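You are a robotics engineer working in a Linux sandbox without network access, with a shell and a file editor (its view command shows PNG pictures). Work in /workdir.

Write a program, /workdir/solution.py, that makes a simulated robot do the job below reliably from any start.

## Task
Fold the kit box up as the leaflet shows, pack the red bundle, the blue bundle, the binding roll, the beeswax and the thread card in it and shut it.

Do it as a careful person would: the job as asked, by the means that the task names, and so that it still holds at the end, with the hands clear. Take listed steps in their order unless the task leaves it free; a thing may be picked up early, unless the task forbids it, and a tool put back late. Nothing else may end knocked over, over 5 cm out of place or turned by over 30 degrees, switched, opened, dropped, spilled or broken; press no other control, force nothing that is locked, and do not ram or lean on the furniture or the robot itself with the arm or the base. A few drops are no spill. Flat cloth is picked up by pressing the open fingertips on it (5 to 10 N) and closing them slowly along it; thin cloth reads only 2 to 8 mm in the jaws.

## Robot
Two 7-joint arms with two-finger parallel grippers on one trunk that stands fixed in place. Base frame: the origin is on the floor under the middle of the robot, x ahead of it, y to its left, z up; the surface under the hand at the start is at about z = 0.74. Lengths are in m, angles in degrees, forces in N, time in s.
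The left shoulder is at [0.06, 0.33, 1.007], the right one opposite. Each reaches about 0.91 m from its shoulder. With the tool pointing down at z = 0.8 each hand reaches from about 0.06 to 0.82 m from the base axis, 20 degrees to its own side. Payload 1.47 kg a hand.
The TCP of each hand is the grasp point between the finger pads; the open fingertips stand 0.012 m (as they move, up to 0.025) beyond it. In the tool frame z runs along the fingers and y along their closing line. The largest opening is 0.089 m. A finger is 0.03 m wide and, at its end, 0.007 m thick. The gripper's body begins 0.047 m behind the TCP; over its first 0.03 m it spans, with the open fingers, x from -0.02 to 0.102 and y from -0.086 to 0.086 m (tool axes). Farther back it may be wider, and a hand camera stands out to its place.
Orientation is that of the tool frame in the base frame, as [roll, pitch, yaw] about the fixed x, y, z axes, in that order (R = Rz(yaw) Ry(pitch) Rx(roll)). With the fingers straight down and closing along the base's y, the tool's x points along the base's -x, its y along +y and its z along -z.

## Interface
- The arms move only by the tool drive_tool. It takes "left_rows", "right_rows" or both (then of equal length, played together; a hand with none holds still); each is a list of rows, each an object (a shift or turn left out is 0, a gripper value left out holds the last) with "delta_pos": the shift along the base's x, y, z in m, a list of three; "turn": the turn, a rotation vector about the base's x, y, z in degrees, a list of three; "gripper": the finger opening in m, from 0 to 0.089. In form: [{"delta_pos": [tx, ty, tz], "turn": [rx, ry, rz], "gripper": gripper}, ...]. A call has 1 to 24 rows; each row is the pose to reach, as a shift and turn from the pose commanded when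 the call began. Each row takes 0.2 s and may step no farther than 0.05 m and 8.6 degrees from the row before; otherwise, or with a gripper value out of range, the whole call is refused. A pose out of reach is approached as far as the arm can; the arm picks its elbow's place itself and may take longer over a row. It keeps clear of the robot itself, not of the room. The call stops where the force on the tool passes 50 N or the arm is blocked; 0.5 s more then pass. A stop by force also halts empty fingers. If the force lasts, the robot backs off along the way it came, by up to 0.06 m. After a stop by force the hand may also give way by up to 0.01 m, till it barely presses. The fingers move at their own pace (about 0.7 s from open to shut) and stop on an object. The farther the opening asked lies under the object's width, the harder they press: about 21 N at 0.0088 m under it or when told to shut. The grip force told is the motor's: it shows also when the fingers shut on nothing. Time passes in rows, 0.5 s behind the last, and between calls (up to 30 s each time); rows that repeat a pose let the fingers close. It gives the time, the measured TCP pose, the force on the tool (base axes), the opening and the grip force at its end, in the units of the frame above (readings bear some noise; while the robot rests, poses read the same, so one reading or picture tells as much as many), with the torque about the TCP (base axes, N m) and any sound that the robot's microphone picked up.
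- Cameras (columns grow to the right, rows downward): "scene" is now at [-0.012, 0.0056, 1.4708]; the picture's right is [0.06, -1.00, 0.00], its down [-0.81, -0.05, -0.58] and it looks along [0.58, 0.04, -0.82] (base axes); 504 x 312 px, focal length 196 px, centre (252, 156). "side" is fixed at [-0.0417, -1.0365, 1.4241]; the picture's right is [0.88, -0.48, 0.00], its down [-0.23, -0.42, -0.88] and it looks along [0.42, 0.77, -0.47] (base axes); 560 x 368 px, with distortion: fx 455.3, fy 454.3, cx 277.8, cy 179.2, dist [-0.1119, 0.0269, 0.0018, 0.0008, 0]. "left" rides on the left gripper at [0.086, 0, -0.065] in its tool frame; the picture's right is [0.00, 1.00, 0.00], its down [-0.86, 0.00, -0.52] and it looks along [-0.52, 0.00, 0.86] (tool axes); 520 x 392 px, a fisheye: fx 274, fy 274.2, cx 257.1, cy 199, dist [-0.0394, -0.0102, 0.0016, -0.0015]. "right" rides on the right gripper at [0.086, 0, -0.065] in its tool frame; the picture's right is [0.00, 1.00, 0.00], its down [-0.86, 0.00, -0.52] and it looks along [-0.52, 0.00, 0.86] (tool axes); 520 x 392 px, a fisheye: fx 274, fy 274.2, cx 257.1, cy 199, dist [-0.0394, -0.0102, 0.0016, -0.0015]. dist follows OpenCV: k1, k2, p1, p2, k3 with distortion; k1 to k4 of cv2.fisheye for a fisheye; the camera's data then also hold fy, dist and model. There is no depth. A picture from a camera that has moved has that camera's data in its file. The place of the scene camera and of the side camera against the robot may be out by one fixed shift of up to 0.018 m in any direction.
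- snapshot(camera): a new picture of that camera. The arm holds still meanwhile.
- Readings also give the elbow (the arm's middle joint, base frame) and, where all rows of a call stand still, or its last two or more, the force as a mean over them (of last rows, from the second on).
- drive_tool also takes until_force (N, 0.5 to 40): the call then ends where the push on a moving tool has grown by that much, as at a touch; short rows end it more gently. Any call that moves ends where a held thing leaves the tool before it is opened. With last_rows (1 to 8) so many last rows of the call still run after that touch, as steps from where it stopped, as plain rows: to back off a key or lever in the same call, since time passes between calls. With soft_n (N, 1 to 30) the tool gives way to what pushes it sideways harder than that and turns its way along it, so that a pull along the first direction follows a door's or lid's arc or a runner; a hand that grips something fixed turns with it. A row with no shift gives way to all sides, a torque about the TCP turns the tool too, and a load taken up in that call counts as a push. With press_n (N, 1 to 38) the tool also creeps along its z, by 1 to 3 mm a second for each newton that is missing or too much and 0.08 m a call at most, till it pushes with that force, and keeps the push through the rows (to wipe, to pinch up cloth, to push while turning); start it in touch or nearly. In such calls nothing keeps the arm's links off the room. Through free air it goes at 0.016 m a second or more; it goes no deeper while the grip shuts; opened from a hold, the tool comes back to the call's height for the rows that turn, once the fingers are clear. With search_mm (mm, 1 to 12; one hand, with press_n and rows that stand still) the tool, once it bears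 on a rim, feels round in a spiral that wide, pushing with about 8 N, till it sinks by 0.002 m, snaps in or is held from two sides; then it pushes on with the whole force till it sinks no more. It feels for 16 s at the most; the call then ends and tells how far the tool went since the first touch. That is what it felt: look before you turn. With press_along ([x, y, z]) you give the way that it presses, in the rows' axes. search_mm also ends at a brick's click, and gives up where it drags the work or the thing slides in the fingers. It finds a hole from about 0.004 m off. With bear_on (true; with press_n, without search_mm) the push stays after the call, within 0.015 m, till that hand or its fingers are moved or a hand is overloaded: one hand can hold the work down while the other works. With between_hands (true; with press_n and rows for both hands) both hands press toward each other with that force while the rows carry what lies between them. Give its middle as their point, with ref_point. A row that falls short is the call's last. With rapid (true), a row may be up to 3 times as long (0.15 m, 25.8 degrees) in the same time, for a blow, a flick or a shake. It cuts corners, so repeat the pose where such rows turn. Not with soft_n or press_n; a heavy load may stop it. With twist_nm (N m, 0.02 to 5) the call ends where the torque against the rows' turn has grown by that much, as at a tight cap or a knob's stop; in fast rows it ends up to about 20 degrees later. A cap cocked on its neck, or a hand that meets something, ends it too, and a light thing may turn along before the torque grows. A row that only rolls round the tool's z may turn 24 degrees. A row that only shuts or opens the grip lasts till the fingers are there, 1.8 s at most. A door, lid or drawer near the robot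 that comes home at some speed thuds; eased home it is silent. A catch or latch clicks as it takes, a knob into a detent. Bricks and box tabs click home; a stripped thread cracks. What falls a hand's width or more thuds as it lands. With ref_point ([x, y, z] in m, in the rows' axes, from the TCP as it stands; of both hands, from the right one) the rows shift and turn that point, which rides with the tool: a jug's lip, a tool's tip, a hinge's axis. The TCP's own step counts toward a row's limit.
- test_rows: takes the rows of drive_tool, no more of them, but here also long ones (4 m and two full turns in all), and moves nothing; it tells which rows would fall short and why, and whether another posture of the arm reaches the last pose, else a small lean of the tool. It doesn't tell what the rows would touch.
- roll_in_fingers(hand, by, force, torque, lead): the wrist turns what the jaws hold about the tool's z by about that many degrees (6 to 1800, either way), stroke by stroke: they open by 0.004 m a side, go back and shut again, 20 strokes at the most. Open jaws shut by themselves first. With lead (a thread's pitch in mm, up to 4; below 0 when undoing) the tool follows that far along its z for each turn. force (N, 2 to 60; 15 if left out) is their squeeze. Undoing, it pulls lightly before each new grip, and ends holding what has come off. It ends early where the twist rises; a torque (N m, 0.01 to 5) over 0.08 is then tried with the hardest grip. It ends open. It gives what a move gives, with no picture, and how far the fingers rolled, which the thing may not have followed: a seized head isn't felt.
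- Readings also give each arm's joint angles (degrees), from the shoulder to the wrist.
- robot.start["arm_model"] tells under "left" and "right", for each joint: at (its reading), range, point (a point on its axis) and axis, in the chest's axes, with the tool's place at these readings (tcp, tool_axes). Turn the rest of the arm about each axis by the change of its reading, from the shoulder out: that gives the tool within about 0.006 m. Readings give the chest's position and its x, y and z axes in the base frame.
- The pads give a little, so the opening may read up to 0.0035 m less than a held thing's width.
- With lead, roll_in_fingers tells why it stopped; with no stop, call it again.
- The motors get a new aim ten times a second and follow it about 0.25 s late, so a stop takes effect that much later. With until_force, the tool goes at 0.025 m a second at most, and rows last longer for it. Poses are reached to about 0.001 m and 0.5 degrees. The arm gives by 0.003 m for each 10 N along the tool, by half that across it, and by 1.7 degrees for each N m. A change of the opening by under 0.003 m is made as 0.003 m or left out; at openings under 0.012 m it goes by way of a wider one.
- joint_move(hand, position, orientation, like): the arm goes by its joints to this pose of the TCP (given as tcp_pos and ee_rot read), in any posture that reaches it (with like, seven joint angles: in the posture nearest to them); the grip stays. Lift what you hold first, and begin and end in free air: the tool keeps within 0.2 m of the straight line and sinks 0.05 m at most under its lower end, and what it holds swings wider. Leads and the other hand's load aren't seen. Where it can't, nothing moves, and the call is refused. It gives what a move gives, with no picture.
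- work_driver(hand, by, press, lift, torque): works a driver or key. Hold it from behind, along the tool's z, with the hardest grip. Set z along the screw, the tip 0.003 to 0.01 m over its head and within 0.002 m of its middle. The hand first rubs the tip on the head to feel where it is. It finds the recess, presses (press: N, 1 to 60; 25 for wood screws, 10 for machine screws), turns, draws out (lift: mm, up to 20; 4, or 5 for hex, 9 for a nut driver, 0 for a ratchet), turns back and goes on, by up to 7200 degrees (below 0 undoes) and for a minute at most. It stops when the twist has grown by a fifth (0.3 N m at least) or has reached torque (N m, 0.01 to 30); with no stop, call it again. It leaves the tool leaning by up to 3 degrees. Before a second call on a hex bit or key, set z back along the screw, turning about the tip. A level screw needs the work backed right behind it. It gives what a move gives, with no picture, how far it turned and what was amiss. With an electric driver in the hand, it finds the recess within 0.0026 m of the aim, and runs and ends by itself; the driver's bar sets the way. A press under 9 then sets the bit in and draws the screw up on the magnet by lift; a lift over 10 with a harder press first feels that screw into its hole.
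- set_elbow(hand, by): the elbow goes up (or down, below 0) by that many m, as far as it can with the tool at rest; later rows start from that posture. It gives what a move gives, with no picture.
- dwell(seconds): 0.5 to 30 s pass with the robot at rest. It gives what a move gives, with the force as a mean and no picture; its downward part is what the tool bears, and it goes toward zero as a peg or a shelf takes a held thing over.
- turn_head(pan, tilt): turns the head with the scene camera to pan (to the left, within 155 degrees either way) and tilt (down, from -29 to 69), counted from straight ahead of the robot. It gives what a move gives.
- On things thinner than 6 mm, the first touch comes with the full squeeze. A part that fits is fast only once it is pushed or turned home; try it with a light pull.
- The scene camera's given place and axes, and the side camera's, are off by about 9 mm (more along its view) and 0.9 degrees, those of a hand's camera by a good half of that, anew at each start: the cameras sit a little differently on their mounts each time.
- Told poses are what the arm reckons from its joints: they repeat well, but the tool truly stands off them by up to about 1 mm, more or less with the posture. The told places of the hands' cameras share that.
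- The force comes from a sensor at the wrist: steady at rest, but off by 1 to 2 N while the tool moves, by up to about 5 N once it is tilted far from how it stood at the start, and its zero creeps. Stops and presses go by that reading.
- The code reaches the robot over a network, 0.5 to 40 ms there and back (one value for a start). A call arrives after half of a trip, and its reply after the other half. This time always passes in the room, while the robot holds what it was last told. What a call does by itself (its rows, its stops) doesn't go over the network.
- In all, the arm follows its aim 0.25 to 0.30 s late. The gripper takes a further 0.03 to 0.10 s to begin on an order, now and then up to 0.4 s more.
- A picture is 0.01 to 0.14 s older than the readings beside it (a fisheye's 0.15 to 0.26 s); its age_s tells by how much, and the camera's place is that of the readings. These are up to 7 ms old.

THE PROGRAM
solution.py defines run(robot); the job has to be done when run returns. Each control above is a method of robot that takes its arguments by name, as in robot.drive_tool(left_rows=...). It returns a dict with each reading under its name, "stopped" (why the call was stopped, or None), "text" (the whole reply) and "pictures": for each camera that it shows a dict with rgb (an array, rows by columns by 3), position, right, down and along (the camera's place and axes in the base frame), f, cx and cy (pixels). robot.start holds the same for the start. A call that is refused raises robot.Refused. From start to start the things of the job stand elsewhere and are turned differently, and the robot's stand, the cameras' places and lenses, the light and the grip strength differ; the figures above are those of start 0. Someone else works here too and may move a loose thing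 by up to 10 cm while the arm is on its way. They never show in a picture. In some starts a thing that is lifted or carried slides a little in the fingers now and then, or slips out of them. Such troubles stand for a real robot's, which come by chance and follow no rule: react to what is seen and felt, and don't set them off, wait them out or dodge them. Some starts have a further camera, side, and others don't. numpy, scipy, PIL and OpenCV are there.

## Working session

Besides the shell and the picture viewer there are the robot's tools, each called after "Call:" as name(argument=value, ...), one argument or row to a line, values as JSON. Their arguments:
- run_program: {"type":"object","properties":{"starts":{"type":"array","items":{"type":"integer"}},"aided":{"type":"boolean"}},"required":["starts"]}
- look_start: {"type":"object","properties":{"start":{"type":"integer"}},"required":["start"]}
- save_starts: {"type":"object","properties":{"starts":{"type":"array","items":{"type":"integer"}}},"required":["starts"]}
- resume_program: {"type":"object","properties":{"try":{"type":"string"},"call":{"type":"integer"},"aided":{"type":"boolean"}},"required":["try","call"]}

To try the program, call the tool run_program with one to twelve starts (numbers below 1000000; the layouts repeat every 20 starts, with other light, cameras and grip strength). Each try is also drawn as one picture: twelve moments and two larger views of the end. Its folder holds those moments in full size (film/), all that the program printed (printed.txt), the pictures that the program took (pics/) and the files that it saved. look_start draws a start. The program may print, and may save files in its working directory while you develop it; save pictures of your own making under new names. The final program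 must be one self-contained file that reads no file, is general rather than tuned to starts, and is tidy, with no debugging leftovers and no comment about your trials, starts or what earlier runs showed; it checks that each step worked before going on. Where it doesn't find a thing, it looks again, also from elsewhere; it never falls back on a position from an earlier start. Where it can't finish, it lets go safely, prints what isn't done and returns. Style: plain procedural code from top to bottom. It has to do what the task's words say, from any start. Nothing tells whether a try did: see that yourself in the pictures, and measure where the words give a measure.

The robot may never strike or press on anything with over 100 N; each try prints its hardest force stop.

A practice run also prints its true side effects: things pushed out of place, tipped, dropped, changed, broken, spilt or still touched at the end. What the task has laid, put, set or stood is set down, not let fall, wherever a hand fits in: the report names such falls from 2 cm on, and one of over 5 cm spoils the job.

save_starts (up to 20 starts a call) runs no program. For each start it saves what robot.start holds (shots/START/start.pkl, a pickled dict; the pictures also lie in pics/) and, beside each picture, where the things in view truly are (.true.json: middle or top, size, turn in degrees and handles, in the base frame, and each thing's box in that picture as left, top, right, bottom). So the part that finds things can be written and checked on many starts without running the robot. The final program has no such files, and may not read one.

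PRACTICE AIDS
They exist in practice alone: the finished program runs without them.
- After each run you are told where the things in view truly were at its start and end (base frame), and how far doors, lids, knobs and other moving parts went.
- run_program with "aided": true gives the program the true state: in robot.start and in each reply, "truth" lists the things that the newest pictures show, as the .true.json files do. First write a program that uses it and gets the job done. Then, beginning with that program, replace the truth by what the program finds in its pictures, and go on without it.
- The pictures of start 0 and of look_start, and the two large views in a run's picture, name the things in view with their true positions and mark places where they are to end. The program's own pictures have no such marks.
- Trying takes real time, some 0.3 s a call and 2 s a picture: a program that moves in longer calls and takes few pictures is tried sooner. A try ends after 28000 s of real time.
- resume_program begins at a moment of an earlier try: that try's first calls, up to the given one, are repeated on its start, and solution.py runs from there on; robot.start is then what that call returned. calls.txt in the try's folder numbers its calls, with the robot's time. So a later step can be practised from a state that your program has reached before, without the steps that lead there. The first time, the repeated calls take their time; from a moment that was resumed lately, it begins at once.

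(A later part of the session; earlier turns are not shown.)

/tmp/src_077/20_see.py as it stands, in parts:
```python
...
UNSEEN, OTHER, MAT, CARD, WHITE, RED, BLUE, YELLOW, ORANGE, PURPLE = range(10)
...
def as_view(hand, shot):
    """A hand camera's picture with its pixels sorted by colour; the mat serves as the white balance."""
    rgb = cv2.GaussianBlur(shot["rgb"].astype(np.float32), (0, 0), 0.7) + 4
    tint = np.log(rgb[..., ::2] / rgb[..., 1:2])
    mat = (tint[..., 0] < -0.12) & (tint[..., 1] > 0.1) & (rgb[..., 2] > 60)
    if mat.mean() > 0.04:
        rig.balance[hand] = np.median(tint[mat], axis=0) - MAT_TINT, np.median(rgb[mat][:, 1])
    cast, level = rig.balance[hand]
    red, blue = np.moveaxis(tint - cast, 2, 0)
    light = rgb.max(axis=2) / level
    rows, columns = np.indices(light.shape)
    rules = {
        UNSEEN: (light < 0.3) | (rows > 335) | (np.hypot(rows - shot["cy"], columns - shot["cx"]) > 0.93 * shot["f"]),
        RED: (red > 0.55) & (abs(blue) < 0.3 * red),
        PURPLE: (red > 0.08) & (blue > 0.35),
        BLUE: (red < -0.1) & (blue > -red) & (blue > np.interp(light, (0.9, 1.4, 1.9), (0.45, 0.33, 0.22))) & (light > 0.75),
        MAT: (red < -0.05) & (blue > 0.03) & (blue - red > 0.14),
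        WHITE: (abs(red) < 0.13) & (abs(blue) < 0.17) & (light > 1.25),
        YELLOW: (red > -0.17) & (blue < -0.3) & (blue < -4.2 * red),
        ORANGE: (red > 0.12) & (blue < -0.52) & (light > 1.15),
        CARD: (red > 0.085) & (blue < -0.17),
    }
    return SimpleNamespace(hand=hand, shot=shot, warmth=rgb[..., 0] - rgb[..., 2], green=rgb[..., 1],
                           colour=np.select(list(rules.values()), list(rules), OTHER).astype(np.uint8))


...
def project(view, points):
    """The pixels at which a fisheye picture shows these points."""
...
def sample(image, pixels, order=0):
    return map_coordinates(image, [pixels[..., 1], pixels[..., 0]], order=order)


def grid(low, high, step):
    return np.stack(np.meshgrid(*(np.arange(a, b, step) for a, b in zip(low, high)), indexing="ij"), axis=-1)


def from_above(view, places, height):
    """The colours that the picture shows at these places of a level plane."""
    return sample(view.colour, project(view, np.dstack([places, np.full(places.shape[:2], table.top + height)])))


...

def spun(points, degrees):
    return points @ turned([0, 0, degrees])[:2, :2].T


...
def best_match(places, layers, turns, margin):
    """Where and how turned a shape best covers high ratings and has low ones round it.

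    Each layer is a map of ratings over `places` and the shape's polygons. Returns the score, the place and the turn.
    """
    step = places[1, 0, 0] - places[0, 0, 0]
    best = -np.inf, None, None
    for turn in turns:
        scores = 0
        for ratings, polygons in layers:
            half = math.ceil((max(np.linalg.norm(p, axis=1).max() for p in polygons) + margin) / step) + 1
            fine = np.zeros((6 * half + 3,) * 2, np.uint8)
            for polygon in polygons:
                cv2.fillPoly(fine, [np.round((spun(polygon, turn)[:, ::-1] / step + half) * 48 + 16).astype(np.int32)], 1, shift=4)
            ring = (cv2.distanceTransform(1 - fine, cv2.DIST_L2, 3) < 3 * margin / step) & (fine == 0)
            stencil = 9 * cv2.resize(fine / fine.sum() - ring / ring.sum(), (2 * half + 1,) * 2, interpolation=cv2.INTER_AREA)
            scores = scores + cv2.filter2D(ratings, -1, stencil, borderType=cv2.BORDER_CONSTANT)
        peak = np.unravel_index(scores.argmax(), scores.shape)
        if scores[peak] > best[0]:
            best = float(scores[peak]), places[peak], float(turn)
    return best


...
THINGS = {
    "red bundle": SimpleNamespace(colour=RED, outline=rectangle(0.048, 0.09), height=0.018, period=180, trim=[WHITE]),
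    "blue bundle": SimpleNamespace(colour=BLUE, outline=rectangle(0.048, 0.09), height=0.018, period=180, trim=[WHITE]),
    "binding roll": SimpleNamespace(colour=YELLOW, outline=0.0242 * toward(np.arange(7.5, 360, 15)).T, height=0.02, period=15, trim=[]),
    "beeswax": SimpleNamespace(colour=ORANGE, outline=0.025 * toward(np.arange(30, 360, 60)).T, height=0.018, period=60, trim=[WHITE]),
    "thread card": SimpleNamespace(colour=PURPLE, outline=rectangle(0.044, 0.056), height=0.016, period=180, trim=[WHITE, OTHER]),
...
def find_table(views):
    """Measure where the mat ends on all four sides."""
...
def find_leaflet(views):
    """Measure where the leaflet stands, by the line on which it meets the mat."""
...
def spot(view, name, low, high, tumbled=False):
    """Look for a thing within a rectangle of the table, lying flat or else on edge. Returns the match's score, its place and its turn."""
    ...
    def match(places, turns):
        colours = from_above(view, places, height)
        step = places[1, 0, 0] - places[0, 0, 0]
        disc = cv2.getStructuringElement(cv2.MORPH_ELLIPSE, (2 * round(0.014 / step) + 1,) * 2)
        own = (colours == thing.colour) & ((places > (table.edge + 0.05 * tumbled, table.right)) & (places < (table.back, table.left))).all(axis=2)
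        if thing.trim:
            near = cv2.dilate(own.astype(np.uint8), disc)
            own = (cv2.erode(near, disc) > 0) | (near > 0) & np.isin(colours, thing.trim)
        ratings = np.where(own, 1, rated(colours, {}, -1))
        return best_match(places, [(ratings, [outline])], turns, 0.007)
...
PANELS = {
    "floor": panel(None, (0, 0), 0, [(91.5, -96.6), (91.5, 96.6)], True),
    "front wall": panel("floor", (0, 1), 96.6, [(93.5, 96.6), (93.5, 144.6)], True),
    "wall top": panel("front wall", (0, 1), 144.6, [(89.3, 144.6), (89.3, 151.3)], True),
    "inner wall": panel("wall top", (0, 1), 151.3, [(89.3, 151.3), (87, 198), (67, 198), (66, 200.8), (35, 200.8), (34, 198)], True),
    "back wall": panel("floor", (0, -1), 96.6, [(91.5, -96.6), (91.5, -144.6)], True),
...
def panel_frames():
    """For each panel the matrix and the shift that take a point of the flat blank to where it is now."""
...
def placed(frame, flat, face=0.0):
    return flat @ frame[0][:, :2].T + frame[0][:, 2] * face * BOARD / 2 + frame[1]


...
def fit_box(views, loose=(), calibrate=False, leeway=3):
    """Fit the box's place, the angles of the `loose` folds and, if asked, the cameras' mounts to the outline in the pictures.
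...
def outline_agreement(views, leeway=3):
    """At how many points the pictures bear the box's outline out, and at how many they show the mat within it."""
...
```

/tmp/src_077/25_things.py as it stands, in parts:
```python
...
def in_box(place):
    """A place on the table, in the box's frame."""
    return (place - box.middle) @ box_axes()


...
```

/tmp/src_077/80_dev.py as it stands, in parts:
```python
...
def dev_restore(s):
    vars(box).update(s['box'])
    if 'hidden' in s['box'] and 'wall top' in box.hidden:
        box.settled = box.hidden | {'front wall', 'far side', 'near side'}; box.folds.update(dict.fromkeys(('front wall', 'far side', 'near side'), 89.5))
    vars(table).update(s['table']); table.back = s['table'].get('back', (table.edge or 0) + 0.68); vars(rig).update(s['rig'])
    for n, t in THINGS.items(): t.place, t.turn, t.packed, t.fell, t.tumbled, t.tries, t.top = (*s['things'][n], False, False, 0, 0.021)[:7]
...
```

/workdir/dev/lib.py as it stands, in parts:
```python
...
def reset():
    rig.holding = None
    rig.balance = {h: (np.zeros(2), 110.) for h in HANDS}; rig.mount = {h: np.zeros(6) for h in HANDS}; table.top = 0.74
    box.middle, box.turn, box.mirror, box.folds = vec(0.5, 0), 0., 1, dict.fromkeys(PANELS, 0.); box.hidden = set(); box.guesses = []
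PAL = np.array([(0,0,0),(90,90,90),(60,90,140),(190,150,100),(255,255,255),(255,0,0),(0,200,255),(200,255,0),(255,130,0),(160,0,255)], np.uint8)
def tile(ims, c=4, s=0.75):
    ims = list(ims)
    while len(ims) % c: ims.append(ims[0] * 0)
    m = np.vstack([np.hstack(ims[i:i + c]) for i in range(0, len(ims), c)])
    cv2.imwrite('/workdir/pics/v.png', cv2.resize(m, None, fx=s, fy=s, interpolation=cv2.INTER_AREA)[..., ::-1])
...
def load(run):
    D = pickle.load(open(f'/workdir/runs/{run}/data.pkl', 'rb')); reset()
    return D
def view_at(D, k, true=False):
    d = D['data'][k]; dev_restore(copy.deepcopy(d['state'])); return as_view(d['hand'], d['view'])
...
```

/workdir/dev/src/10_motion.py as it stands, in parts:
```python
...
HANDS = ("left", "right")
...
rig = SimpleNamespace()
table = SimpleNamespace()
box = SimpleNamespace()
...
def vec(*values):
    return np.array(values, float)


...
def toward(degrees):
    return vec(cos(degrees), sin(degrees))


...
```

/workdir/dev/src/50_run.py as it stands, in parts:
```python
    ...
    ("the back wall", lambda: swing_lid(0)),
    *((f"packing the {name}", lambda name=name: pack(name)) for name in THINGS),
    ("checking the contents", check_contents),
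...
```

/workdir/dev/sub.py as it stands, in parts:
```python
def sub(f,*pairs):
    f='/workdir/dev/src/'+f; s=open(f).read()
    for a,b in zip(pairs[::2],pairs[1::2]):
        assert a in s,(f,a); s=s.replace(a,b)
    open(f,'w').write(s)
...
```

View /workdir/pics/v.png

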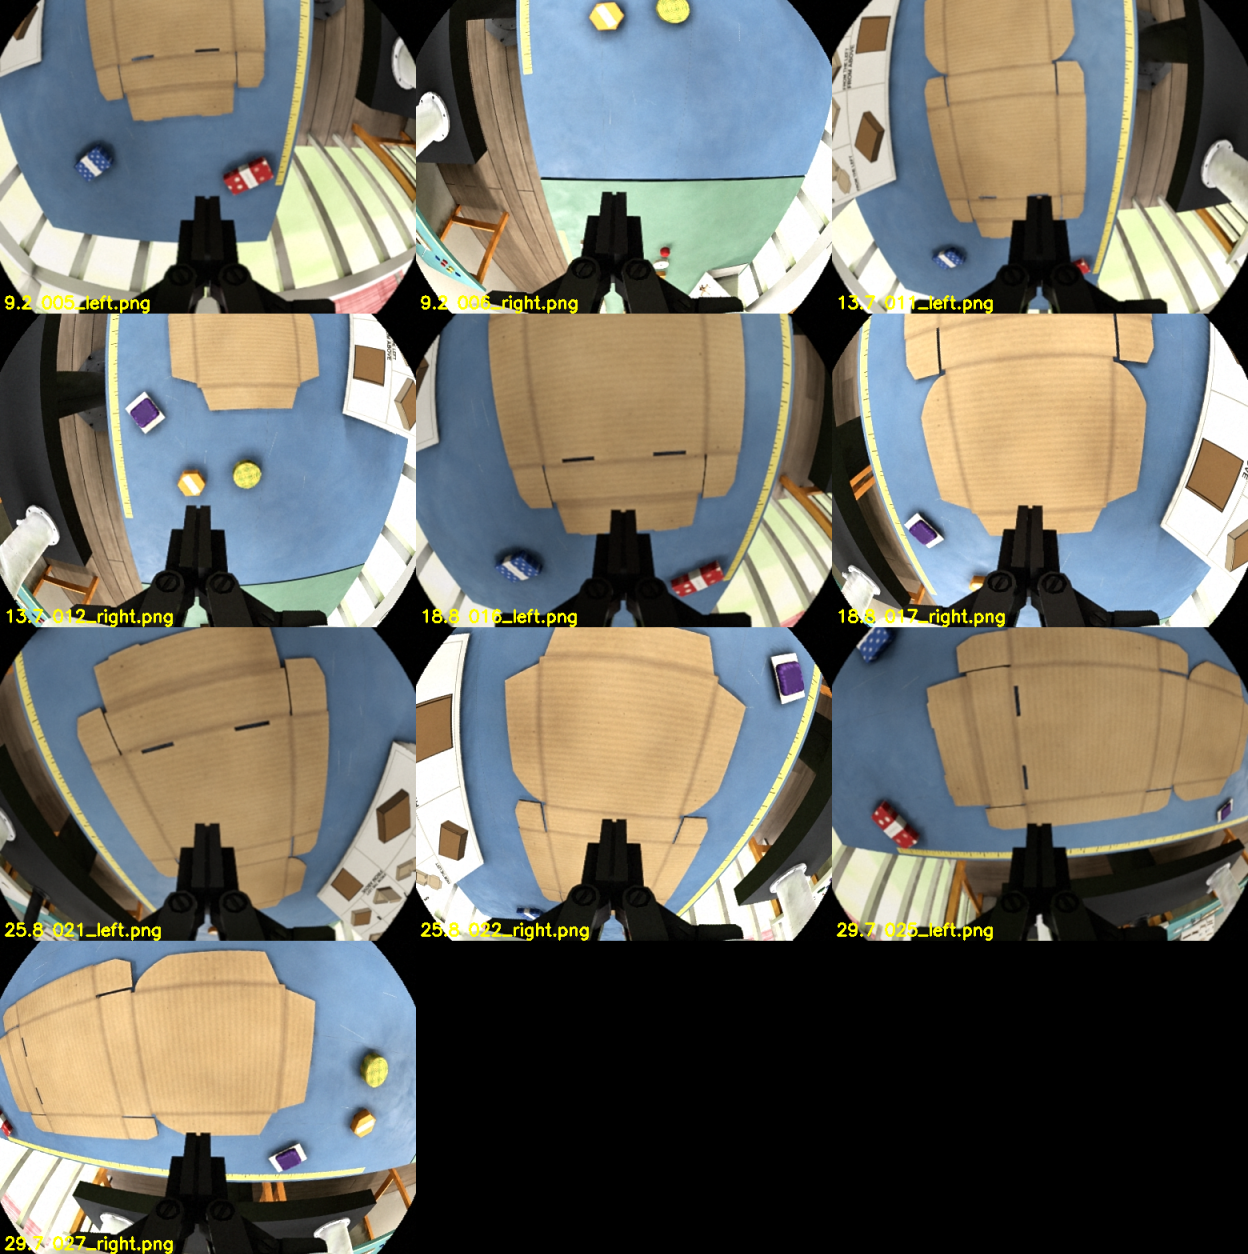

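```bash
cd /workdir && cat runs/078_start2017/pics/012_right.json | tr -d ' \n' | cut -c1-600; echo; cat >> dev/lib.py <<'E'
import json
def file_view(path):
    shot = json.load(open(path[:-4] + '.json')); shot = {k: np.array(v) if isinstance(v, list) else v for k, v in shot.items()}
    shot['rgb'] = cv2.imread(path)[..., ::-1].copy()
    return as_view('left' if 'left' in path.split('/')[-1] else 'right', shot)
E
python3 - <<'E'
exec(open('/workdir/dev/lib.py').read()); reset()
ims=[]
for f,(x,y) in (('006_right',(237,20)),('012_right',(239,212)),('027_right',(454,228))):
    v=file_view(f'/workdir/runs/078_start2017/pics/{f}.png')
    print(f,rig.balance['right'])
    y0=max(0,y-40); x0=min(x-40,440)
    ims+= [cv2.resize(a[y0:y0+80,x0:x0+80],None,fx=4,fy=4,interpolation=cv2.INTER_NEAREST) for a in (v.shot['rgb'],PAL[v.colour])]
    print(v.shot['rgb'][y, x-18:x+19:3].tolist())
tile(ims,c=2*3,s=0.7)
E
```

```text
{"position":[0.501,-0.0274,1.1003],"right":[1.0,-0.007,0.001],"down":[-0.0069,-0.9195,0.3931],"along":[-0.0018,-0.3931,-0.9195],"f":274.0,"cx":257.1,"cy":199.0,"fy":274.2,"dist":[-0.0394,-0.0102,0.0016,-0.0015],"model":"fisheye","age_s":0.212}

006_right (array([ 0.0324, -0.0375]), np.float32(174.7511))
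[[255, 239, 119], [254, 243, 115], [255, 241, 117], [253, 240, 112], [255, 255, 203], [253, 253, 254], [255, 254, 255], [254, 253, 254], [255, 255, 240], [246, 234, 123], [255, 241, 108], [254, 242, 108], [255, 241, 105]]
012_right (array([ 0.0297, -0.0345]), np.float32(158.19153))
[[128, 125, 122], [255, 217, 106], [255, 226, 103], [248, 222, 120], [255, 255, 239], [255, 255, 254], [255, 255, 255], [255, 255, 224], [248, 212, 94], [255, 219, 94], [255, 219, 94], [253, 202, 99], [106, 96, 95]]
027_right (array([ 0.0391, -0.0415]), np.float32(170.08992))
[[70, 86, 101], [83, 59, 44], [109, 63, 16], [112, 61, 7], [255, 216, 117], [255, 221, 107], [245, 214, 113], [255, 253, 202], [255, 255, 246], [254, 255, 253], [255, 252, 233], [163, 178, 189], [156, 182, 209]]
```

View /workdir/pics/v.png

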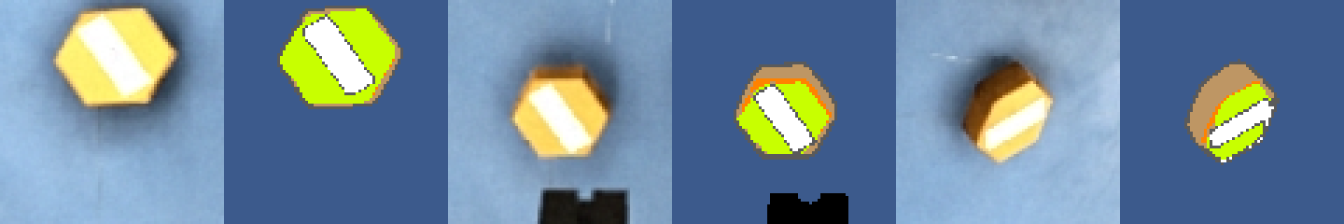

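```bash
cd /workdir && python3 - <<'E'
exec(open('/workdir/dev/lib.py').read())
import os
out={}
for d in sorted(glob.glob('/workdir/runs/*_start*'))+sorted(glob.glob('/workdir/shots/*')):
    s=d.split('start')[-1].split('/')[-1]
    for h in HANDS:
        fs=sorted(glob.glob(f'{d}/pics/*_{h}.png'))
        if not fs or (s,h) in out or not fs[0].split('/')[-1].startswith('000'): continue
        L=[]
        for f in fs[:4]:
            reset()
            try: v=file_view(f)
            except Exception as e: continue
            if rig.balance[h][1]!=110.: L.append((rig.balance[h][1],*rig.balance[h][0]))
        if L: out[s,h]=np.median(L,axis=0), np.max(L,axis=0)[0], d
A=np.array([v[0] for v in out.values()]); print(len(A))
print(np.percentile(A,[0,1,5,25,50,75,95,99,100],axis=0).round(3))
o=sorted(out.items(),key=lambda kv:kv[1][0][0])
for k,v in o[:8]+o[-14:]: print(k,v[0].round(2),round(v[1]),v[2].split('/')[-1])
E
ls shots | wc -l; ls shots | head -70 | tr '\n' ' '; ls shots/0 shots/0/pics 2>/dev/null
```

```text
346
[[ 71.417  -0.109  -0.1  ]
 [ 88.003  -0.103  -0.09 ]
 [ 94.17   -0.075  -0.072]
 [105.582  -0.032  -0.029]
 [116.137   0.     -0.001]
 [126.03    0.03    0.031]
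 [139.684   0.071   0.079]
 [152.408   0.097   0.115]
 [173.803   0.128   0.147]]
('2003', 'left') [71.42 -0.07  0.03] 73 077_start2003
('317', 'left') [77.3   0.06 -0.01] 81 070_start317
('101', 'left') [84.67 -0.1   0.1 ] 85 101
('110', 'right') [87.64 -0.05  0.12] 88 110
('217', 'right') [88.45  0.02 -0.  ] 92 066_start217
('65', 'right') [88.94  0.04 -0.06] 94 046_start65
('217', 'left') [89.88 -0.01  0.01] 95 066_start217
('1006', 'left') [90.09 -0.05  0.06] 96 073_start1006
('2003', 'right') [143.94  -0.02   0.01] 150 077_start2003
('2011', 'right') [144.13   0.04  -0.02] 156 078_start2011
('149', 'right') [144.76   0.01  -0.01] 145 149
('119', 'right') [145.04   0.01  -0.02] 145 119
('19', 'right') [145.32  -0.04  -0.01] 145 19
('1005', 'right') [146.54  -0.08   0.02] 150 073_start1005
('2001', 'right') [149.99  -0.09   0.03] 152 077_start2001
('129', 'right') [150.47   0.01  -0.02] 150 129
('200', 'left') [150.55   0.13  -0.08] 163 066_start200
('313', 'right') [150.87  -0.03   0.03] 160 070_start313
('145', 'right') [153.67   0.    -0.05] 154 145
('125', 'right') [154.94   0.05  -0.07] 155 125
('159', 'right') [155.02   0.    -0.01] 155 159
('2017', 'right') [173.8    0.03  -0.04] 180 078_start2017
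80
0 1 10 100 101 102 103 104 105 106 107 108 109 11 110 111 112 113 114 115 116 117 118 119 12 120 121 122 123 124 125 126 127 128 129 13 130 131 132 133 134 135 136 137 138 139 14 140 141 142 143 144 145 146 147 148 149 15 150 151 152 153 154 155 156 157 158 159 16 17 shots/0:
pics
start.pkl

shots/0/pics:
000_left.json
000_left.png
000_left.true.json
000_right.json
000_right.png
000_right.true.json
000_scene.json
000_scene.png
000_scene.true.json
000_side.json
000_side.png
000_side.true.json
```

```bash
cd /workdir && nproc && python3 - <<'E'
exec(open('/workdir/dev/lib.py').read())
import os
S={k:[] for k in ('beeswax','binding roll','tape','card','white')}
runs=[os.path.basename(d) for d in sorted(glob.glob('/workdir/runs/0[67][0-9]_start*')) if os.path.exists(d+'/data.pkl')]
n=0
for run in runs:
    D=load(run)
    if not D['marks'] or D['marks'][0]['k']!=0: continue
    n+=1
    for k in range(0,len(D['data']),2):
        d=D['data'][k]; v=view_at(D,k); cast,level=rig.balance[v.hand]
        if level>135: continue
        rgb=cv2.GaussianBlur(v.shot['rgb'].astype(np.float32),(0,0),0.7)+4
        def add(name,m):
            m=cv2.erode(m.astype(np.uint8),np.ones((3,3),np.uint8))>0
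            if m.sum()<30: return
            p=rgb[m]; t=np.log(p[:,::2]/p[:,1:2])-cast
            S[name].append((np.median(p[:,1])/level,np.percentile(p[:,1],95)/level,*np.median(t,axis=0),np.percentile(t[:,0],95)))
        near=np.zeros(v.colour.shape,bool)
        for t in d['truth'] or []:
            if t['name'] in ('beeswax','binding roll'):
                c=vec(*t['centre'])+(0,0,0.009); m=np.zeros(v.colour.shape,np.uint8)
                cv2.fillPoly(m,[project(v,c+np.c_[0.018*toward(np.arange(0,360,30)).T,np.zeros(12)]).round().astype(np.int32)],1)
                add(t['name'],(m>0)&np.isin(v.colour,(YELLOW,ORANGE,CARD)))
        if getattr(table,'edge',None):
            m=np.zeros(v.colour.shape,np.uint8); P=grid((table.edge-0.01,-0.3),(table.edge+0.03,0.5),0.001).reshape(-1,2); q=project(v,np.c_[P,np.full(len(P),0.74)]).round().astype(int)
            q=q[(q>=0).all(1)&(q[:,0]<520)&(q[:,1]<392)]; m[q[:,1],q[:,0]]=1; m=cv2.dilate(m,np.ones((3,3),np.uint8))
            add('tape',(m>0)&(v.colour==YELLOW))
            m=np.zeros(v.colour.shape,np.uint8); cv2.fillPoly(m,[project(v,placed(panel_frames()['lid'],PANELS['lid'].rim)).round().astype(np.int32)],1)
            add('card',(m>0)&(v.colour==CARD))
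print(n)
for k,a in S.items():
    if a: print(k,len(a),'G med, G95, red, blue, red95'); print(np.percentile(a,[0.5,5,50,95,99.5],axis=0).T.round(2))
E
```

```text
2
36
beeswax 548 G med, G95, red, blue, red95
[[ 0.74  1.01  1.38  1.63  1.86]
 [ 0.97  1.16  1.46  1.72  1.96]
 [ 0.17  0.2   0.27  0.43  0.52]
 [-1.23 -1.05 -0.81 -0.4  -0.33]
 [ 0.19  0.21  0.29  0.49  0.57]]
binding roll 703 G med, G95, red, blue, red95
[[ 1.02  1.22  1.55  1.78  2.1 ]
 [ 1.14  1.29  1.68  1.92  2.26]
 [-0.04 -0.01  0.02  0.2   0.25]
 [-0.89 -0.84 -0.71 -0.36 -0.31]
 [ 0.01  0.03  0.08  0.23  0.3 ]]
tape 1615 G med, G95, red, blue, red95
[[ 1.51  1.67  1.88  2.19  2.44]
 [ 1.65  1.73  1.96  2.31  2.62]
 [-0.02  0.01  0.06  0.1   0.11]
 [-0.69 -0.65 -0.51 -0.44 -0.4 ]
 [-0.01  0.03  0.07  0.11  0.13]]
card 1414 G med, G95, red, blue, red95
[[ 0.45  0.95  1.19  1.46  1.74]
 [ 0.88  1.12  1.3   1.57  1.83]
 [ 0.14  0.15  0.19  0.23  0.3 ]
 [-0.51 -0.38 -0.33 -0.3  -0.28]
 [ 0.15  0.17  0.22  0.28  0.43]]
```

```bash
cd /workdir && cat > dev/gain.py <<'E'
# gain.py: replay recorded looks with other exposure and cast; how well are things, box, table and leaflet still found?
exec(open('/workdir/dev/lib.py').read())
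import os, collections
LEVELS = [int(a) for a in sys.argv[2].split(',')]; CAST = vec(*map(float, sys.argv[3].split(','))) if len(sys.argv) > 3 else vec(0, 0)
runs = [os.path.basename(d) for d in sorted(glob.glob('/workdir/runs/' + sys.argv[1])) if os.path.exists(d + '/data.pkl')]
R = collections.defaultdict(list)
def regain(D, k, level, base):
    d = D['data'][k]; dev_restore(copy.deepcopy(d['state'])); h = d['hand']; cast, own = base[h]
    g = level / own * np.exp(vec(CAST[0] - cast[0], 0, CAST[1] - cast[1])) if level else 1
    shot = dict(d['view']); shot['rgb'] = np.clip(shot['rgb'] * g, 0, 255).round().astype(np.uint8)
    if level: rig.balance[h] = CAST, level
    return as_view(h, shot)
for run in runs:
    D = load(run); N = len(D['data'])
    if D['marks'][0]['k'] != 0: continue
    base = {h: (np.median([d['state']['rig']['balance'][h][0] for d in D['data'][4:]], axis=0), np.median([d['state']['rig']['balance'][h][1] for d in D['data'][4:]])) for h in HANDS}
    for level in LEVELS:
        views = [regain(D, k, level, base) for k in range(4)]
        dev_restore(copy.deepcopy(D['marks'][1]['state'])); was = vec(table.edge, table.back, table.left, table.right); leaf = table.leaflet; table.leaflet = None
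        find_table(views); find_leaflet(views)
        R[level, 'table'].append((2 - 100 * abs(vec(table.edge, table.back, table.left, table.right) - was)[0], abs(vec(table.edge, table.back, table.left, table.right) - was).max(), run, 0))
        R[level, 'leaflet'].append((2 * (table.leaflet is not None), np.linalg.norm(table.leaflet.place - leaf.place) if table.leaflet else 1, run, 0))
        T = {t['name']: t for d in D['data'][:4] for t in d['truth'] or []}
        for name in THINGS:
            if name in T:
                s, p, t = max((spot(v, name, (table.edge, table.right), (table.back, table.left)) for v in views), key=lambda m: m[0])
                R[level, 'survey ' + name].append((s, np.linalg.norm(p - T[name]['centre'][:2]), run, 0))
        for k in range(10, N):
            d = D['data'][k]; T = {t['name']: t for t in d['truth'] or []}
            name = d['step'].replace('packing the ', '')
            if name in THINGS and name in T and (k + 1 == N or D['data'][k + 1]['time'] != d['time']) and D['data'][k - 1]['time'] != d['time']:
                v = regain(D, k, level, base); c = vec(*T[name]['centre'][:2]); inside = abs(in_box(c)).max() < 0.09
                s, p, t = spot(v, name, c - (0.09 if inside else 0.16), c + (0.09 if inside else 0.16))
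                R[level, ('in box ' if inside else 'close ') + name].append((s, np.linalg.norm(p - c), run, k))
                if inside:
                    ok = fit_box([v], leeway=5); R[level, 'fit pack'].append((2 * ok, np.linalg.norm(box.middle - T['kit box']['centre'][:2]) if 'kit box' in T else 0, run, k))
        for m in D['marks'][2:11:2] + D['marks'][-1:]:
            ks = [k for k in range(N) if D['data'][k]['time'] <= m['time']][-4:]
            views = [regain(D, k, level, base) for k in ks]; dev_restore(copy.deepcopy(m['state'])); was = box.middle
            box.middle = box.middle + (0.003, -0.003); ok = fit_box(views)
            R[level, 'fit'].append((outline_agreement(views)[0] / 100 * ok, np.linalg.norm(box.middle - was), run, ks[0]))
for name in sorted({k[1] for k in R}):
    print(name.ljust(20), *(f"| {min(r[0] for r in R[l, name]):5.2f} {np.median([r[0] for r in R[l, name]]):4.2f} {1000 * max(r[1] for r in R[l, name]):4.0f}mm" for l in LEVELS))
pickle.dump(dict(R), open(f'/tmp/gain_{sys.argv[2]}.pkl', 'wb'))
E
export OMP_NUM_THREADS=1 OPENBLAS_NUM_THREADS=1; time (python3 dev/gain.py '075_start111[0-35]' 0,65,150 > /tmp/g1.txt 2>&1 & python3 dev/gain.py '075_start111[0-35]' 170,190,210 > /tmp/g2.txt 2>&1; wait); echo "levels own,65,150 | 170,190,210  (min, median score, max error)"; paste /tmp/g1.txt <(cut -c21- /tmp/g2.txt)
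```

```text
levels own,65,150 | 170,190,210  (min, median score, max error)
close beeswax        |  1.81 1.85    2mm |  1.79 1.84    2mm |  0.42 1.24  145mm	 |  0.42 0.43  157mm |  0.42 0.43  157mm |  0.42 0.44  161mm
close binding roll   |  1.35 1.54    2mm |  1.36 1.55    2mm |  1.34 1.54    2mm	 |  1.34 1.55    2mm |  1.40 1.61    1mm |  1.46 1.62    2mm
close blue bundle    |  1.56 1.70    4mm |  1.60 1.73    4mm |  1.59 1.71    4mm	 |  1.59 1.71    4mm |  1.60 1.72    4mm |  1.12 1.68   26mm
close red bundle     |  0.76 1.68   13mm |  0.75 1.70   13mm |  0.76 1.68   13mm	 |  0.76 1.68   13mm |  0.76 1.67   13mm |  0.73 1.70   22mm
close thread card    |  1.87 1.89    2mm |  1.87 1.89    3mm |  1.86 1.89    2mm	 |  1.86 1.89    2mm |  1.86 1.89    2mm |  1.84 1.88    2mm
fit                  |  6.00 7.91    0mm |  5.97 7.99    0mm |  5.88 7.87    0mm	 |  5.07 7.67    1mm |  3.24 6.81    1mm |  1.90 5.73    2mm
fit pack             |  2.00 2.00    4mm |  2.00 2.00    4mm |  2.00 2.00    4mm	 |  2.00 2.00    4mm |  2.00 2.00    4mm |  2.00 2.00    4mm
in box beeswax       |  1.60 1.66    5mm |  1.62 1.68    5mm |  1.63 1.65    5mm	 |  1.62 1.64    5mm |  1.25 1.56    5mm |  0.44 1.57   23mm
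in box binding roll  |  1.27 1.33    4mm |  1.26 1.35    4mm |  1.28 1.33    4mm	 |  1.27 1.33    4mm |  1.27 1.34    4mm |  1.28 1.34    4mm
in box blue bundle   |  1.43 1.56    5mm |  1.46 1.56    5mm |  1.46 1.56    5mm	 |  1.46 1.56    5mm |  1.21 1.48   13mm |  0.78 0.87   28mm
in box red bundle    |  1.54 1.61    6mm |  1.51 1.61    6mm |  1.53 1.60    6mm	 |  1.53 1.61    6mm |  1.53 1.59    5mm |  1.53 1.59    5mm
in box thread card   |  1.55 1.71    1mm |  1.57 1.73    1mm |  1.51 1.71    1mm	 |  1.50 1.71    1mm |  1.50 1.70    1mm |  1.51 1.72    1mm
leaflet              |  2.00 2.00    0mm |  2.00 2.00    5mm |  2.00 2.00    1mm	 |  2.00 2.00    2mm |  2.00 2.00    5mm |  2.00 2.00    6mm
survey beeswax       |  1.67 1.80    2mm |  1.67 1.80    2mm |  0.64 1.72    4mm	 |  0.55 0.57  680mm |  0.55 0.57 1013mm |  0.55 0.57 1014mm
survey binding roll  |  1.30 1.39    4mm |  1.31 1.40    4mm |  1.29 1.39    4mm	 |  1.32 1.55    4mm |  1.39 1.61  368mm |  1.31 1.54  354mm
survey blue bundle   |  1.43 1.66    4mm |  1.48 1.69    3mm |  1.46 1.68    4mm	 |  1.45 1.68    4mm |  1.46 1.68    4mm |  1.46 1.65    4mm
survey red bundle    |  1.53 1.64    6mm |  1.55 1.66    6mm |  1.53 1.65    6mm	 |  1.54 1.66    6mm |  1.55 1.68    6mm |  1.56 1.68    5mm
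survey thread card   |  1.71 1.78    4mm |  1.72 1.78    4mm |  1.70 1.78    4mm	 |  1.58 1.78    4mm |  1.44 1.77    4mm |  1.44 1.78    3mm
table                |  2.00 2.00    0mm |  1.60 2.00    4mm |  1.60 2.00    4mm	 | -0.80 1.60   28mm | -0.80 -0.40   28mm | -0.80 -0.40   36mm
real	1m7.132s
user	2m9.744s
sys	0m1.441s
```

```bash
cd /workdir && grep -n "def spot" -A24 dev/src/20_see.py | head -5 && python3 - <<'E'
exec(open('dev/sub.py').read())
sub('20_see.py',
'''    rows, columns = np.indices(light.shape)
''','''    burnt = (rgb[..., :2] > 254).all(axis=2)
    rows, columns = np.indices(light.shape)
''',
'''(blue - red > 0.14),
''','''(blue - red > 0.14) & ~burnt,
''',
'''(abs(blue) < 0.17) & (light > 1.25),
''','''(abs(blue) < 0.17) & (light > 1.25) | burnt & (blue > -0.17),
''',
'''(blue < -4.2 * red),
''','''(blue < -4.2 * red) | burnt,
''',
'''def spun(points, degrees):
''','''def grown(mask, radius):
    return cv2.dilate(mask.astype(np.uint8), cv2.getStructuringElement(cv2.MORPH_ELLIPSE, (2 * round(radius) + 1,) * 2)) > 0


def bridged(mask, radius):
    """The mask with its gaps filled, where they are narrower than twice the radius."""
    return ~grown(~grown(mask, radius), radius)


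def spun(points, degrees):
''',
'''        step = places[1, 0, 0] - places[0, 0, 0]
        disc = cv2.getStructuringElement(cv2.MORPH_ELLIPSE, (2 * round(0.014 / step) + 1,) * 2)
''','''        span = 0.014 / (places[1, 0, 0] - places[0, 0, 0])
        # In glaring light the beeswax looks as yellow as the binding roll; the label across it tells them apart.
        warm = np.isin(colours, (YELLOW, ORANGE))
        colours[warm & grown(bridged(warm, span) & (colours == WHITE), 1.3 * span)] = ORANGE
''',
'''            near = cv2.dilate(own.astype(np.uint8), disc)
            own = (cv2.erode(near, disc) > 0) | (near > 0) & np.isin(colours, thing.trim)
''','''            own = bridged(own, span) | grown(own, span) & np.isin(colours, thing.trim)
''')
E
cat > dev/g.sh <<'E'
#!/bin/bash
# g.sh RUNGLOB cast
export OMP_NUM_THREADS=1 OPENBLAS_NUM_THREADS=1; cd /workdir
python3 dev/gain.py "$1" 0,65,150 $2 > /tmp/g1.txt 2>&1 & python3 dev/gain.py "$1" 170,190,210 $2 > /tmp/g2.txt 2>&1; wait
echo "levels own,65,150,170,190,210 cast $2"; paste -d '' /tmp/g1.txt <(cut -c21- /tmp/g2.txt) | sed 's/mm//g; s/  */ /g'
E
chmod +x dev/g.sh; dev/g.sh '075_start111[0-35]' 0,0
```

```text
148:def spot(view, name, low, high, tumbled=False):
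149-    """Look for a thing within a rectangle of the table, lying flat or else on edge. Returns the match's score, its place and its turn."""
150-    thing = THINGS[name]
151-    outline, height, period = thing.outline, thing.height * 0.7, thing.period
152-    if tumbled:
levels own,65,150,170,190,210 cast 0,0
close beeswax | 1.81 1.85 2 | 1.79 1.84 2 | 1.81 1.85 3 | 1.80 1.88 3 | 1.78 1.88 3 | 1.78 1.90 3
close binding roll | 1.47 1.56 4 | 1.45 1.58 4 | 1.45 1.57 4 | 1.32 1.59 4 | 1.34 1.55 4 | 1.05 1.47 5
close blue bundle | 1.56 1.70 4 | 1.60 1.73 4 | 1.59 1.71 4 | 1.59 1.71 4 | 1.60 1.72 4 | 1.12 1.68 26
close red bundle | 0.76 1.68 13 | 0.75 1.70 13 | 0.76 1.68 13 | 0.76 1.68 13 | 0.76 1.67 13 | 0.73 1.70 22
close thread card | 1.87 1.89 2 | 1.87 1.89 3 | 1.86 1.89 2 | 1.86 1.89 2 | 1.86 1.89 2 | 1.84 1.88 2
fit | 6.00 7.91 0 | 5.97 7.99 0 | 6.00 7.87 0 | 5.18 7.78 1 | 3.23 6.86 1 | 1.95 5.77 2
fit pack | 2.00 2.00 4 | 2.00 2.00 4 | 2.00 2.00 4 | 2.00 2.00 4 | 2.00 2.00 4 | 2.00 2.00 4
in box beeswax | 1.60 1.66 5 | 1.62 1.68 5 | 1.63 1.65 5 | 1.62 1.64 5 | 1.63 1.64 5 | 1.65 1.66 5
in box binding roll | 1.27 1.33 4 | 1.26 1.35 4 | 1.28 1.33 4 | 1.27 1.33 4 | 1.27 1.34 4 | 1.28 1.34 4
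in box blue bundle | 1.43 1.56 5 | 1.46 1.56 5 | 1.46 1.56 5 | 1.46 1.56 5 | 1.21 1.48 13 | 0.79 1.02 27
in box red bundle | 1.54 1.61 6 | 1.51 1.61 6 | 1.53 1.60 6 | 1.53 1.61 6 | 1.53 1.59 5 | 1.53 1.59 5
in box thread card | 1.55 1.71 1 | 1.57 1.73 1 | 1.51 1.71 1 | 1.50 1.71 1 | 1.50 1.70 1 | 1.50 1.72 1
leaflet | 2.00 2.00 0 | 2.00 2.00 5 | 2.00 2.00 1 | 2.00 2.00 1 | 2.00 2.00 5 | 2.00 2.00 5
survey beeswax | 1.67 1.80 2 | 1.67 1.80 2 | 1.70 1.79 2 | 1.78 1.80 6 | 1.78 1.83 2 | 1.79 1.84 2
survey binding roll | 1.21 1.39 4 | 1.26 1.40 4 | 1.21 1.39 4 | 1.27 1.39 4 | 1.23 1.39 5 | 1.27 1.52 386
survey blue bundle | 1.43 1.66 4 | 1.48 1.69 3 | 1.46 1.68 4 | 1.45 1.68 4 | 1.46 1.68 4 | 1.46 1.65 4
survey red bundle | 1.53 1.64 6 | 1.55 1.66 6 | 1.53 1.65 6 | 1.54 1.66 6 | 1.55 1.68 6 | 1.56 1.68 5
survey thread card | 1.71 1.78 4 | 1.72 1.78 4 | 1.70 1.78 4 | 1.69 1.78 4 | 1.60 1.77 4 | 1.48 1.78 3
table | 2.00 2.00 0 | 1.60 2.00 4 | 1.60 2.00 4 | 1.60 2.00 8 | 0.40 2.00 16 | -0.40 2.00 24
```

```bash
cd /workdir && python3 - <<'E'
exec(open('/workdir/dev/lib.py').read())
R=pickle.load(open('/tmp/gain_0,65,150.pkl','rb'))
print([(round(r[0],2),round(r[1]*1000,1),r[2][-4:],r[3]) for r in R[0,'close binding roll']])
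ims=[];cl=[];rl=[]
for s,e,run,k in R[0,'close binding roll'][:6]:
    D=load(run); v=view_at(D,k); c=vec(*[t for t in D['data'][k]['truth'] if t['name']=='binding roll'][0]['centre'][:2])
    P=grid(c-0.04,c+0.04,0.001)[:80,:80]; col=from_above(v,P,0.014); px=project(v,np.dstack([P,np.full(P.shape[:2],table.top+0.014)]))
    ims.append(np.dstack([sample(v.shot['rgb'][...,i],px,1) for i in range(3)])); cl.append(PAL[col])
    warm=np.isin(col,(YELLOW,ORANGE)); col[warm&grown(bridged(warm,14)&(col==WHITE),18)]=ORANGE; rl.append(PAL[col])
tile([cv2.resize(i,None,fx=2.5,fy=2.5,interpolation=cv2.INTER_NEAREST) for i in ims+cl+rl],c=len(ims),s=1)
E
```

```text
[(1.47, np.float64(3.6), '1110', 76), (1.6, np.float64(2.0), '1111', 100), (1.63, np.float64(1.4), '1111', 105), (1.58, np.float64(2.0), '1112', 85), (1.47, np.float64(2.0), '1113', 93), (1.55, np.float64(2.2), '1115', 92)]
```

View /workdir/pics/v.png

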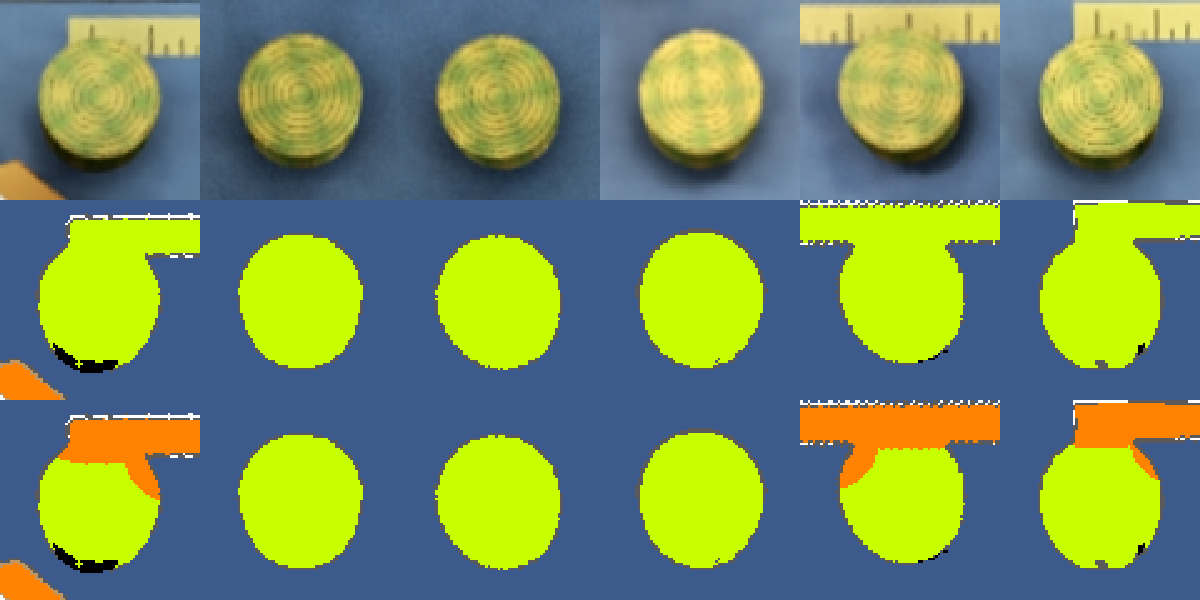

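```bash
cd /workdir && python3 - <<'E'
exec(open('dev/sub.py').read())
sub('20_see.py',
'''        colours[warm & grown(bridged(warm, span) & (colours == WHITE), 1.3 * span)] = ORANGE
''','''        label = bridged(warm, span) & ~grown(colours != WHITE, span / 6)
        colours[warm & grown(label, 1.5 * span)] = ORANGE
''')
E
dev/g.sh '075_start111[0-35]' 0,0;  dev/g.sh '075_start111[46-9]' 0.13,-0.09
```

```text
levels own,65,150,170,190,210 cast 0,0
close beeswax | 1.81 1.85 2 | 1.79 1.84 2 | 1.81 1.85 3 | 1.80 1.88 3 | 1.78 1.88 3 | 1.78 1.90 3
close binding roll | 1.35 1.54 2 | 1.36 1.55 2 | 1.34 1.54 2 | 1.34 1.55 2 | 1.41 1.61 2 | 1.42 1.64 3
close blue bundle | 1.56 1.70 4 | 1.60 1.73 4 | 1.59 1.71 4 | 1.59 1.71 4 | 1.60 1.72 4 | 1.12 1.68 26
close red bundle | 0.76 1.68 13 | 0.75 1.70 13 | 0.76 1.68 13 | 0.76 1.68 13 | 0.76 1.67 13 | 0.73 1.70 22
close thread card | 1.87 1.89 2 | 1.87 1.89 3 | 1.86 1.89 2 | 1.86 1.89 2 | 1.86 1.89 2 | 1.84 1.88 2
fit | 6.00 7.91 0 | 5.97 7.99 0 | 6.00 7.87 0 | 5.18 7.78 1 | 3.23 6.86 1 | 1.95 5.77 2
fit pack | 2.00 2.00 4 | 2.00 2.00 4 | 2.00 2.00 4 | 2.00 2.00 4 | 2.00 2.00 4 | 2.00 2.00 4
in box beeswax | 1.60 1.66 5 | 1.62 1.68 5 | 1.63 1.65 5 | 1.62 1.64 5 | 1.63 1.64 5 | 1.65 1.66 5
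in box binding roll | 1.27 1.33 4 | 1.26 1.35 4 | 1.28 1.33 4 | 1.27 1.33 4 | 1.27 1.34 4 | 1.28 1.34 4
in box blue bundle | 1.43 1.56 5 | 1.46 1.56 5 | 1.46 1.56 5 | 1.46 1.56 5 | 1.21 1.48 13 | 0.79 1.02 27
in box red bundle | 1.54 1.61 6 | 1.51 1.61 6 | 1.53 1.60 6 | 1.53 1.61 6 | 1.53 1.59 5 | 1.53 1.59 5
in box thread card | 1.55 1.71 1 | 1.57 1.73 1 | 1.51 1.71 1 | 1.50 1.71 1 | 1.50 1.70 1 | 1.50 1.72 1
leaflet | 2.00 2.00 0 | 2.00 2.00 5 | 2.00 2.00 1 | 2.00 2.00 1 | 2.00 2.00 5 | 2.00 2.00 5
survey beeswax | 1.67 1.80 2 | 1.67 1.80 2 | 1.70 1.79 2 | 1.78 1.80 6 | 1.78 1.83 2 | 1.79 1.84 2
survey binding roll | 1.30 1.39 4 | 1.31 1.40 4 | 1.29 1.39 4 | 1.29 1.39 4 | 1.26 1.43 536 | 1.33 1.40 322
survey blue bundle | 1.43 1.66 4 | 1.48 1.69 3 | 1.46 1.68 4 | 1.45 1.68 4 | 1.46 1.68 4 | 1.46 1.65 4
survey red bundle | 1.53 1.64 6 | 1.55 1.66 6 | 1.53 1.65 6 | 1.54 1.66 6 | 1.55 1.68 6 | 1.56 1.68 5
survey thread card | 1.71 1.78 4 | 1.72 1.78 4 | 1.70 1.78 4 | 1.69 1.78 4 | 1.60 1.77 4 | 1.48 1.78 3
table | 2.00 2.00 0 | 1.60 2.00 4 | 1.60 2.00 4 | 1.60 2.00 8 | 0.40 2.00 16 | -0.40 2.00 24
levels own,65,150,170,190,210 cast 0.13,-0.09
close beeswax | 1.78 1.85 3 | 1.79 1.84 3 | 1.84 1.85 3 | 1.81 1.88 3 | 1.80 1.88 3 | 1.80 1.88 3
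close binding roll | 1.47 1.67 3 | 1.47 1.68 3 | 1.46 1.66 3 | 1.46 1.66 3 | 1.48 1.66 3 | 1.48 1.69 3
close blue bundle | 1.63 1.76 3 | 1.65 1.78 3 | 1.62 1.76 3 | 1.63 1.78 3 | 1.64 1.78 3 | 1.65 1.79 3
close red bundle | 1.60 1.64 1 | 1.56 1.62 2 | 1.49 1.60 2 | 1.48 1.63 1 | 1.50 1.65 1 | 1.50 1.66 2
close thread card | 1.85 1.88 3 | 1.86 1.88 2 | 1.83 1.86 3 | 1.79 1.80 3 | 1.76 1.79 3 | 1.74 1.79 3
fit | 5.90 7.88 0 | 6.03 8.04 0 | 4.54 7.77 0 | 2.24 6.97 1 | 1.21 5.84 2 | 0.81 5.04 2
fit pack | 2.00 2.00 3 | 2.00 2.00 3 | 2.00 2.00 3 | 2.00 2.00 3 | 2.00 2.00 7 | 2.00 2.00 7
in box beeswax | 1.53 1.66 6 | 1.69 1.74 6 | 1.66 1.72 6 | 1.66 1.72 6 | 1.68 1.72 6 | 1.69 1.72 6
in box binding roll | 1.18 1.37 4 | 1.29 1.45 3 | 1.29 1.44 4 | 1.28 1.44 4 | 1.28 1.43 4 | 1.28 1.41 4
in box blue bundle | 1.47 1.50 4 | 1.47 1.50 4 | 1.45 1.48 4 | 1.45 1.49 4 | 1.45 1.48 4 | 1.07 1.35 15
in box red bundle | 1.43 1.48 4 | 1.43 1.47 4 | 1.42 1.47 5 | 1.43 1.47 5 | 1.45 1.48 4 | 1.46 1.48 4
in box thread card | 1.31 1.62 12 | 1.24 1.65 11 | 1.24 1.63 12 | 1.34 1.65 12 | 1.33 1.63 13 | 1.32 1.64 12
leaflet | 2.00 2.00 0 | 2.00 2.00 0 | 2.00 2.00 5 | 2.00 2.00 0 | 2.00 2.00 2 | 2.00 2.00 5
survey beeswax | 1.72 1.81 4 | 1.70 1.77 3 | 1.76 1.81 3 | 1.79 1.81 4 | 1.79 1.85 6 | 1.82 1.86 4
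survey binding roll | 1.25 1.59 6 | 1.24 1.60 5 | 1.25 1.57 6 | 1.26 1.57 6 | 1.32 1.45 361 | 1.33 1.49 7
survey blue bundle | 1.43 1.69 5 | 1.52 1.71 4 | 1.50 1.68 5 | 1.53 1.70 5 | 1.54 1.70 5 | 1.49 1.69 5
survey red bundle | 1.35 1.58 5 | 1.33 1.59 5 | 1.34 1.54 5 | 1.35 1.54 5 | 1.35 1.54 5 | 1.33 1.55 5
survey thread card | 1.71 1.76 4 | 1.69 1.73 4 | 1.69 1.75 4 | 1.66 1.70 5 | 1.62 1.74 5 | 1.61 1.77 5
table | 2.00 2.00 0 | 2.00 2.00 4 | 2.00 2.00 8 | 2.00 2.00 8 | 1.20 2.00 8 | 1.20 2.00 8
```

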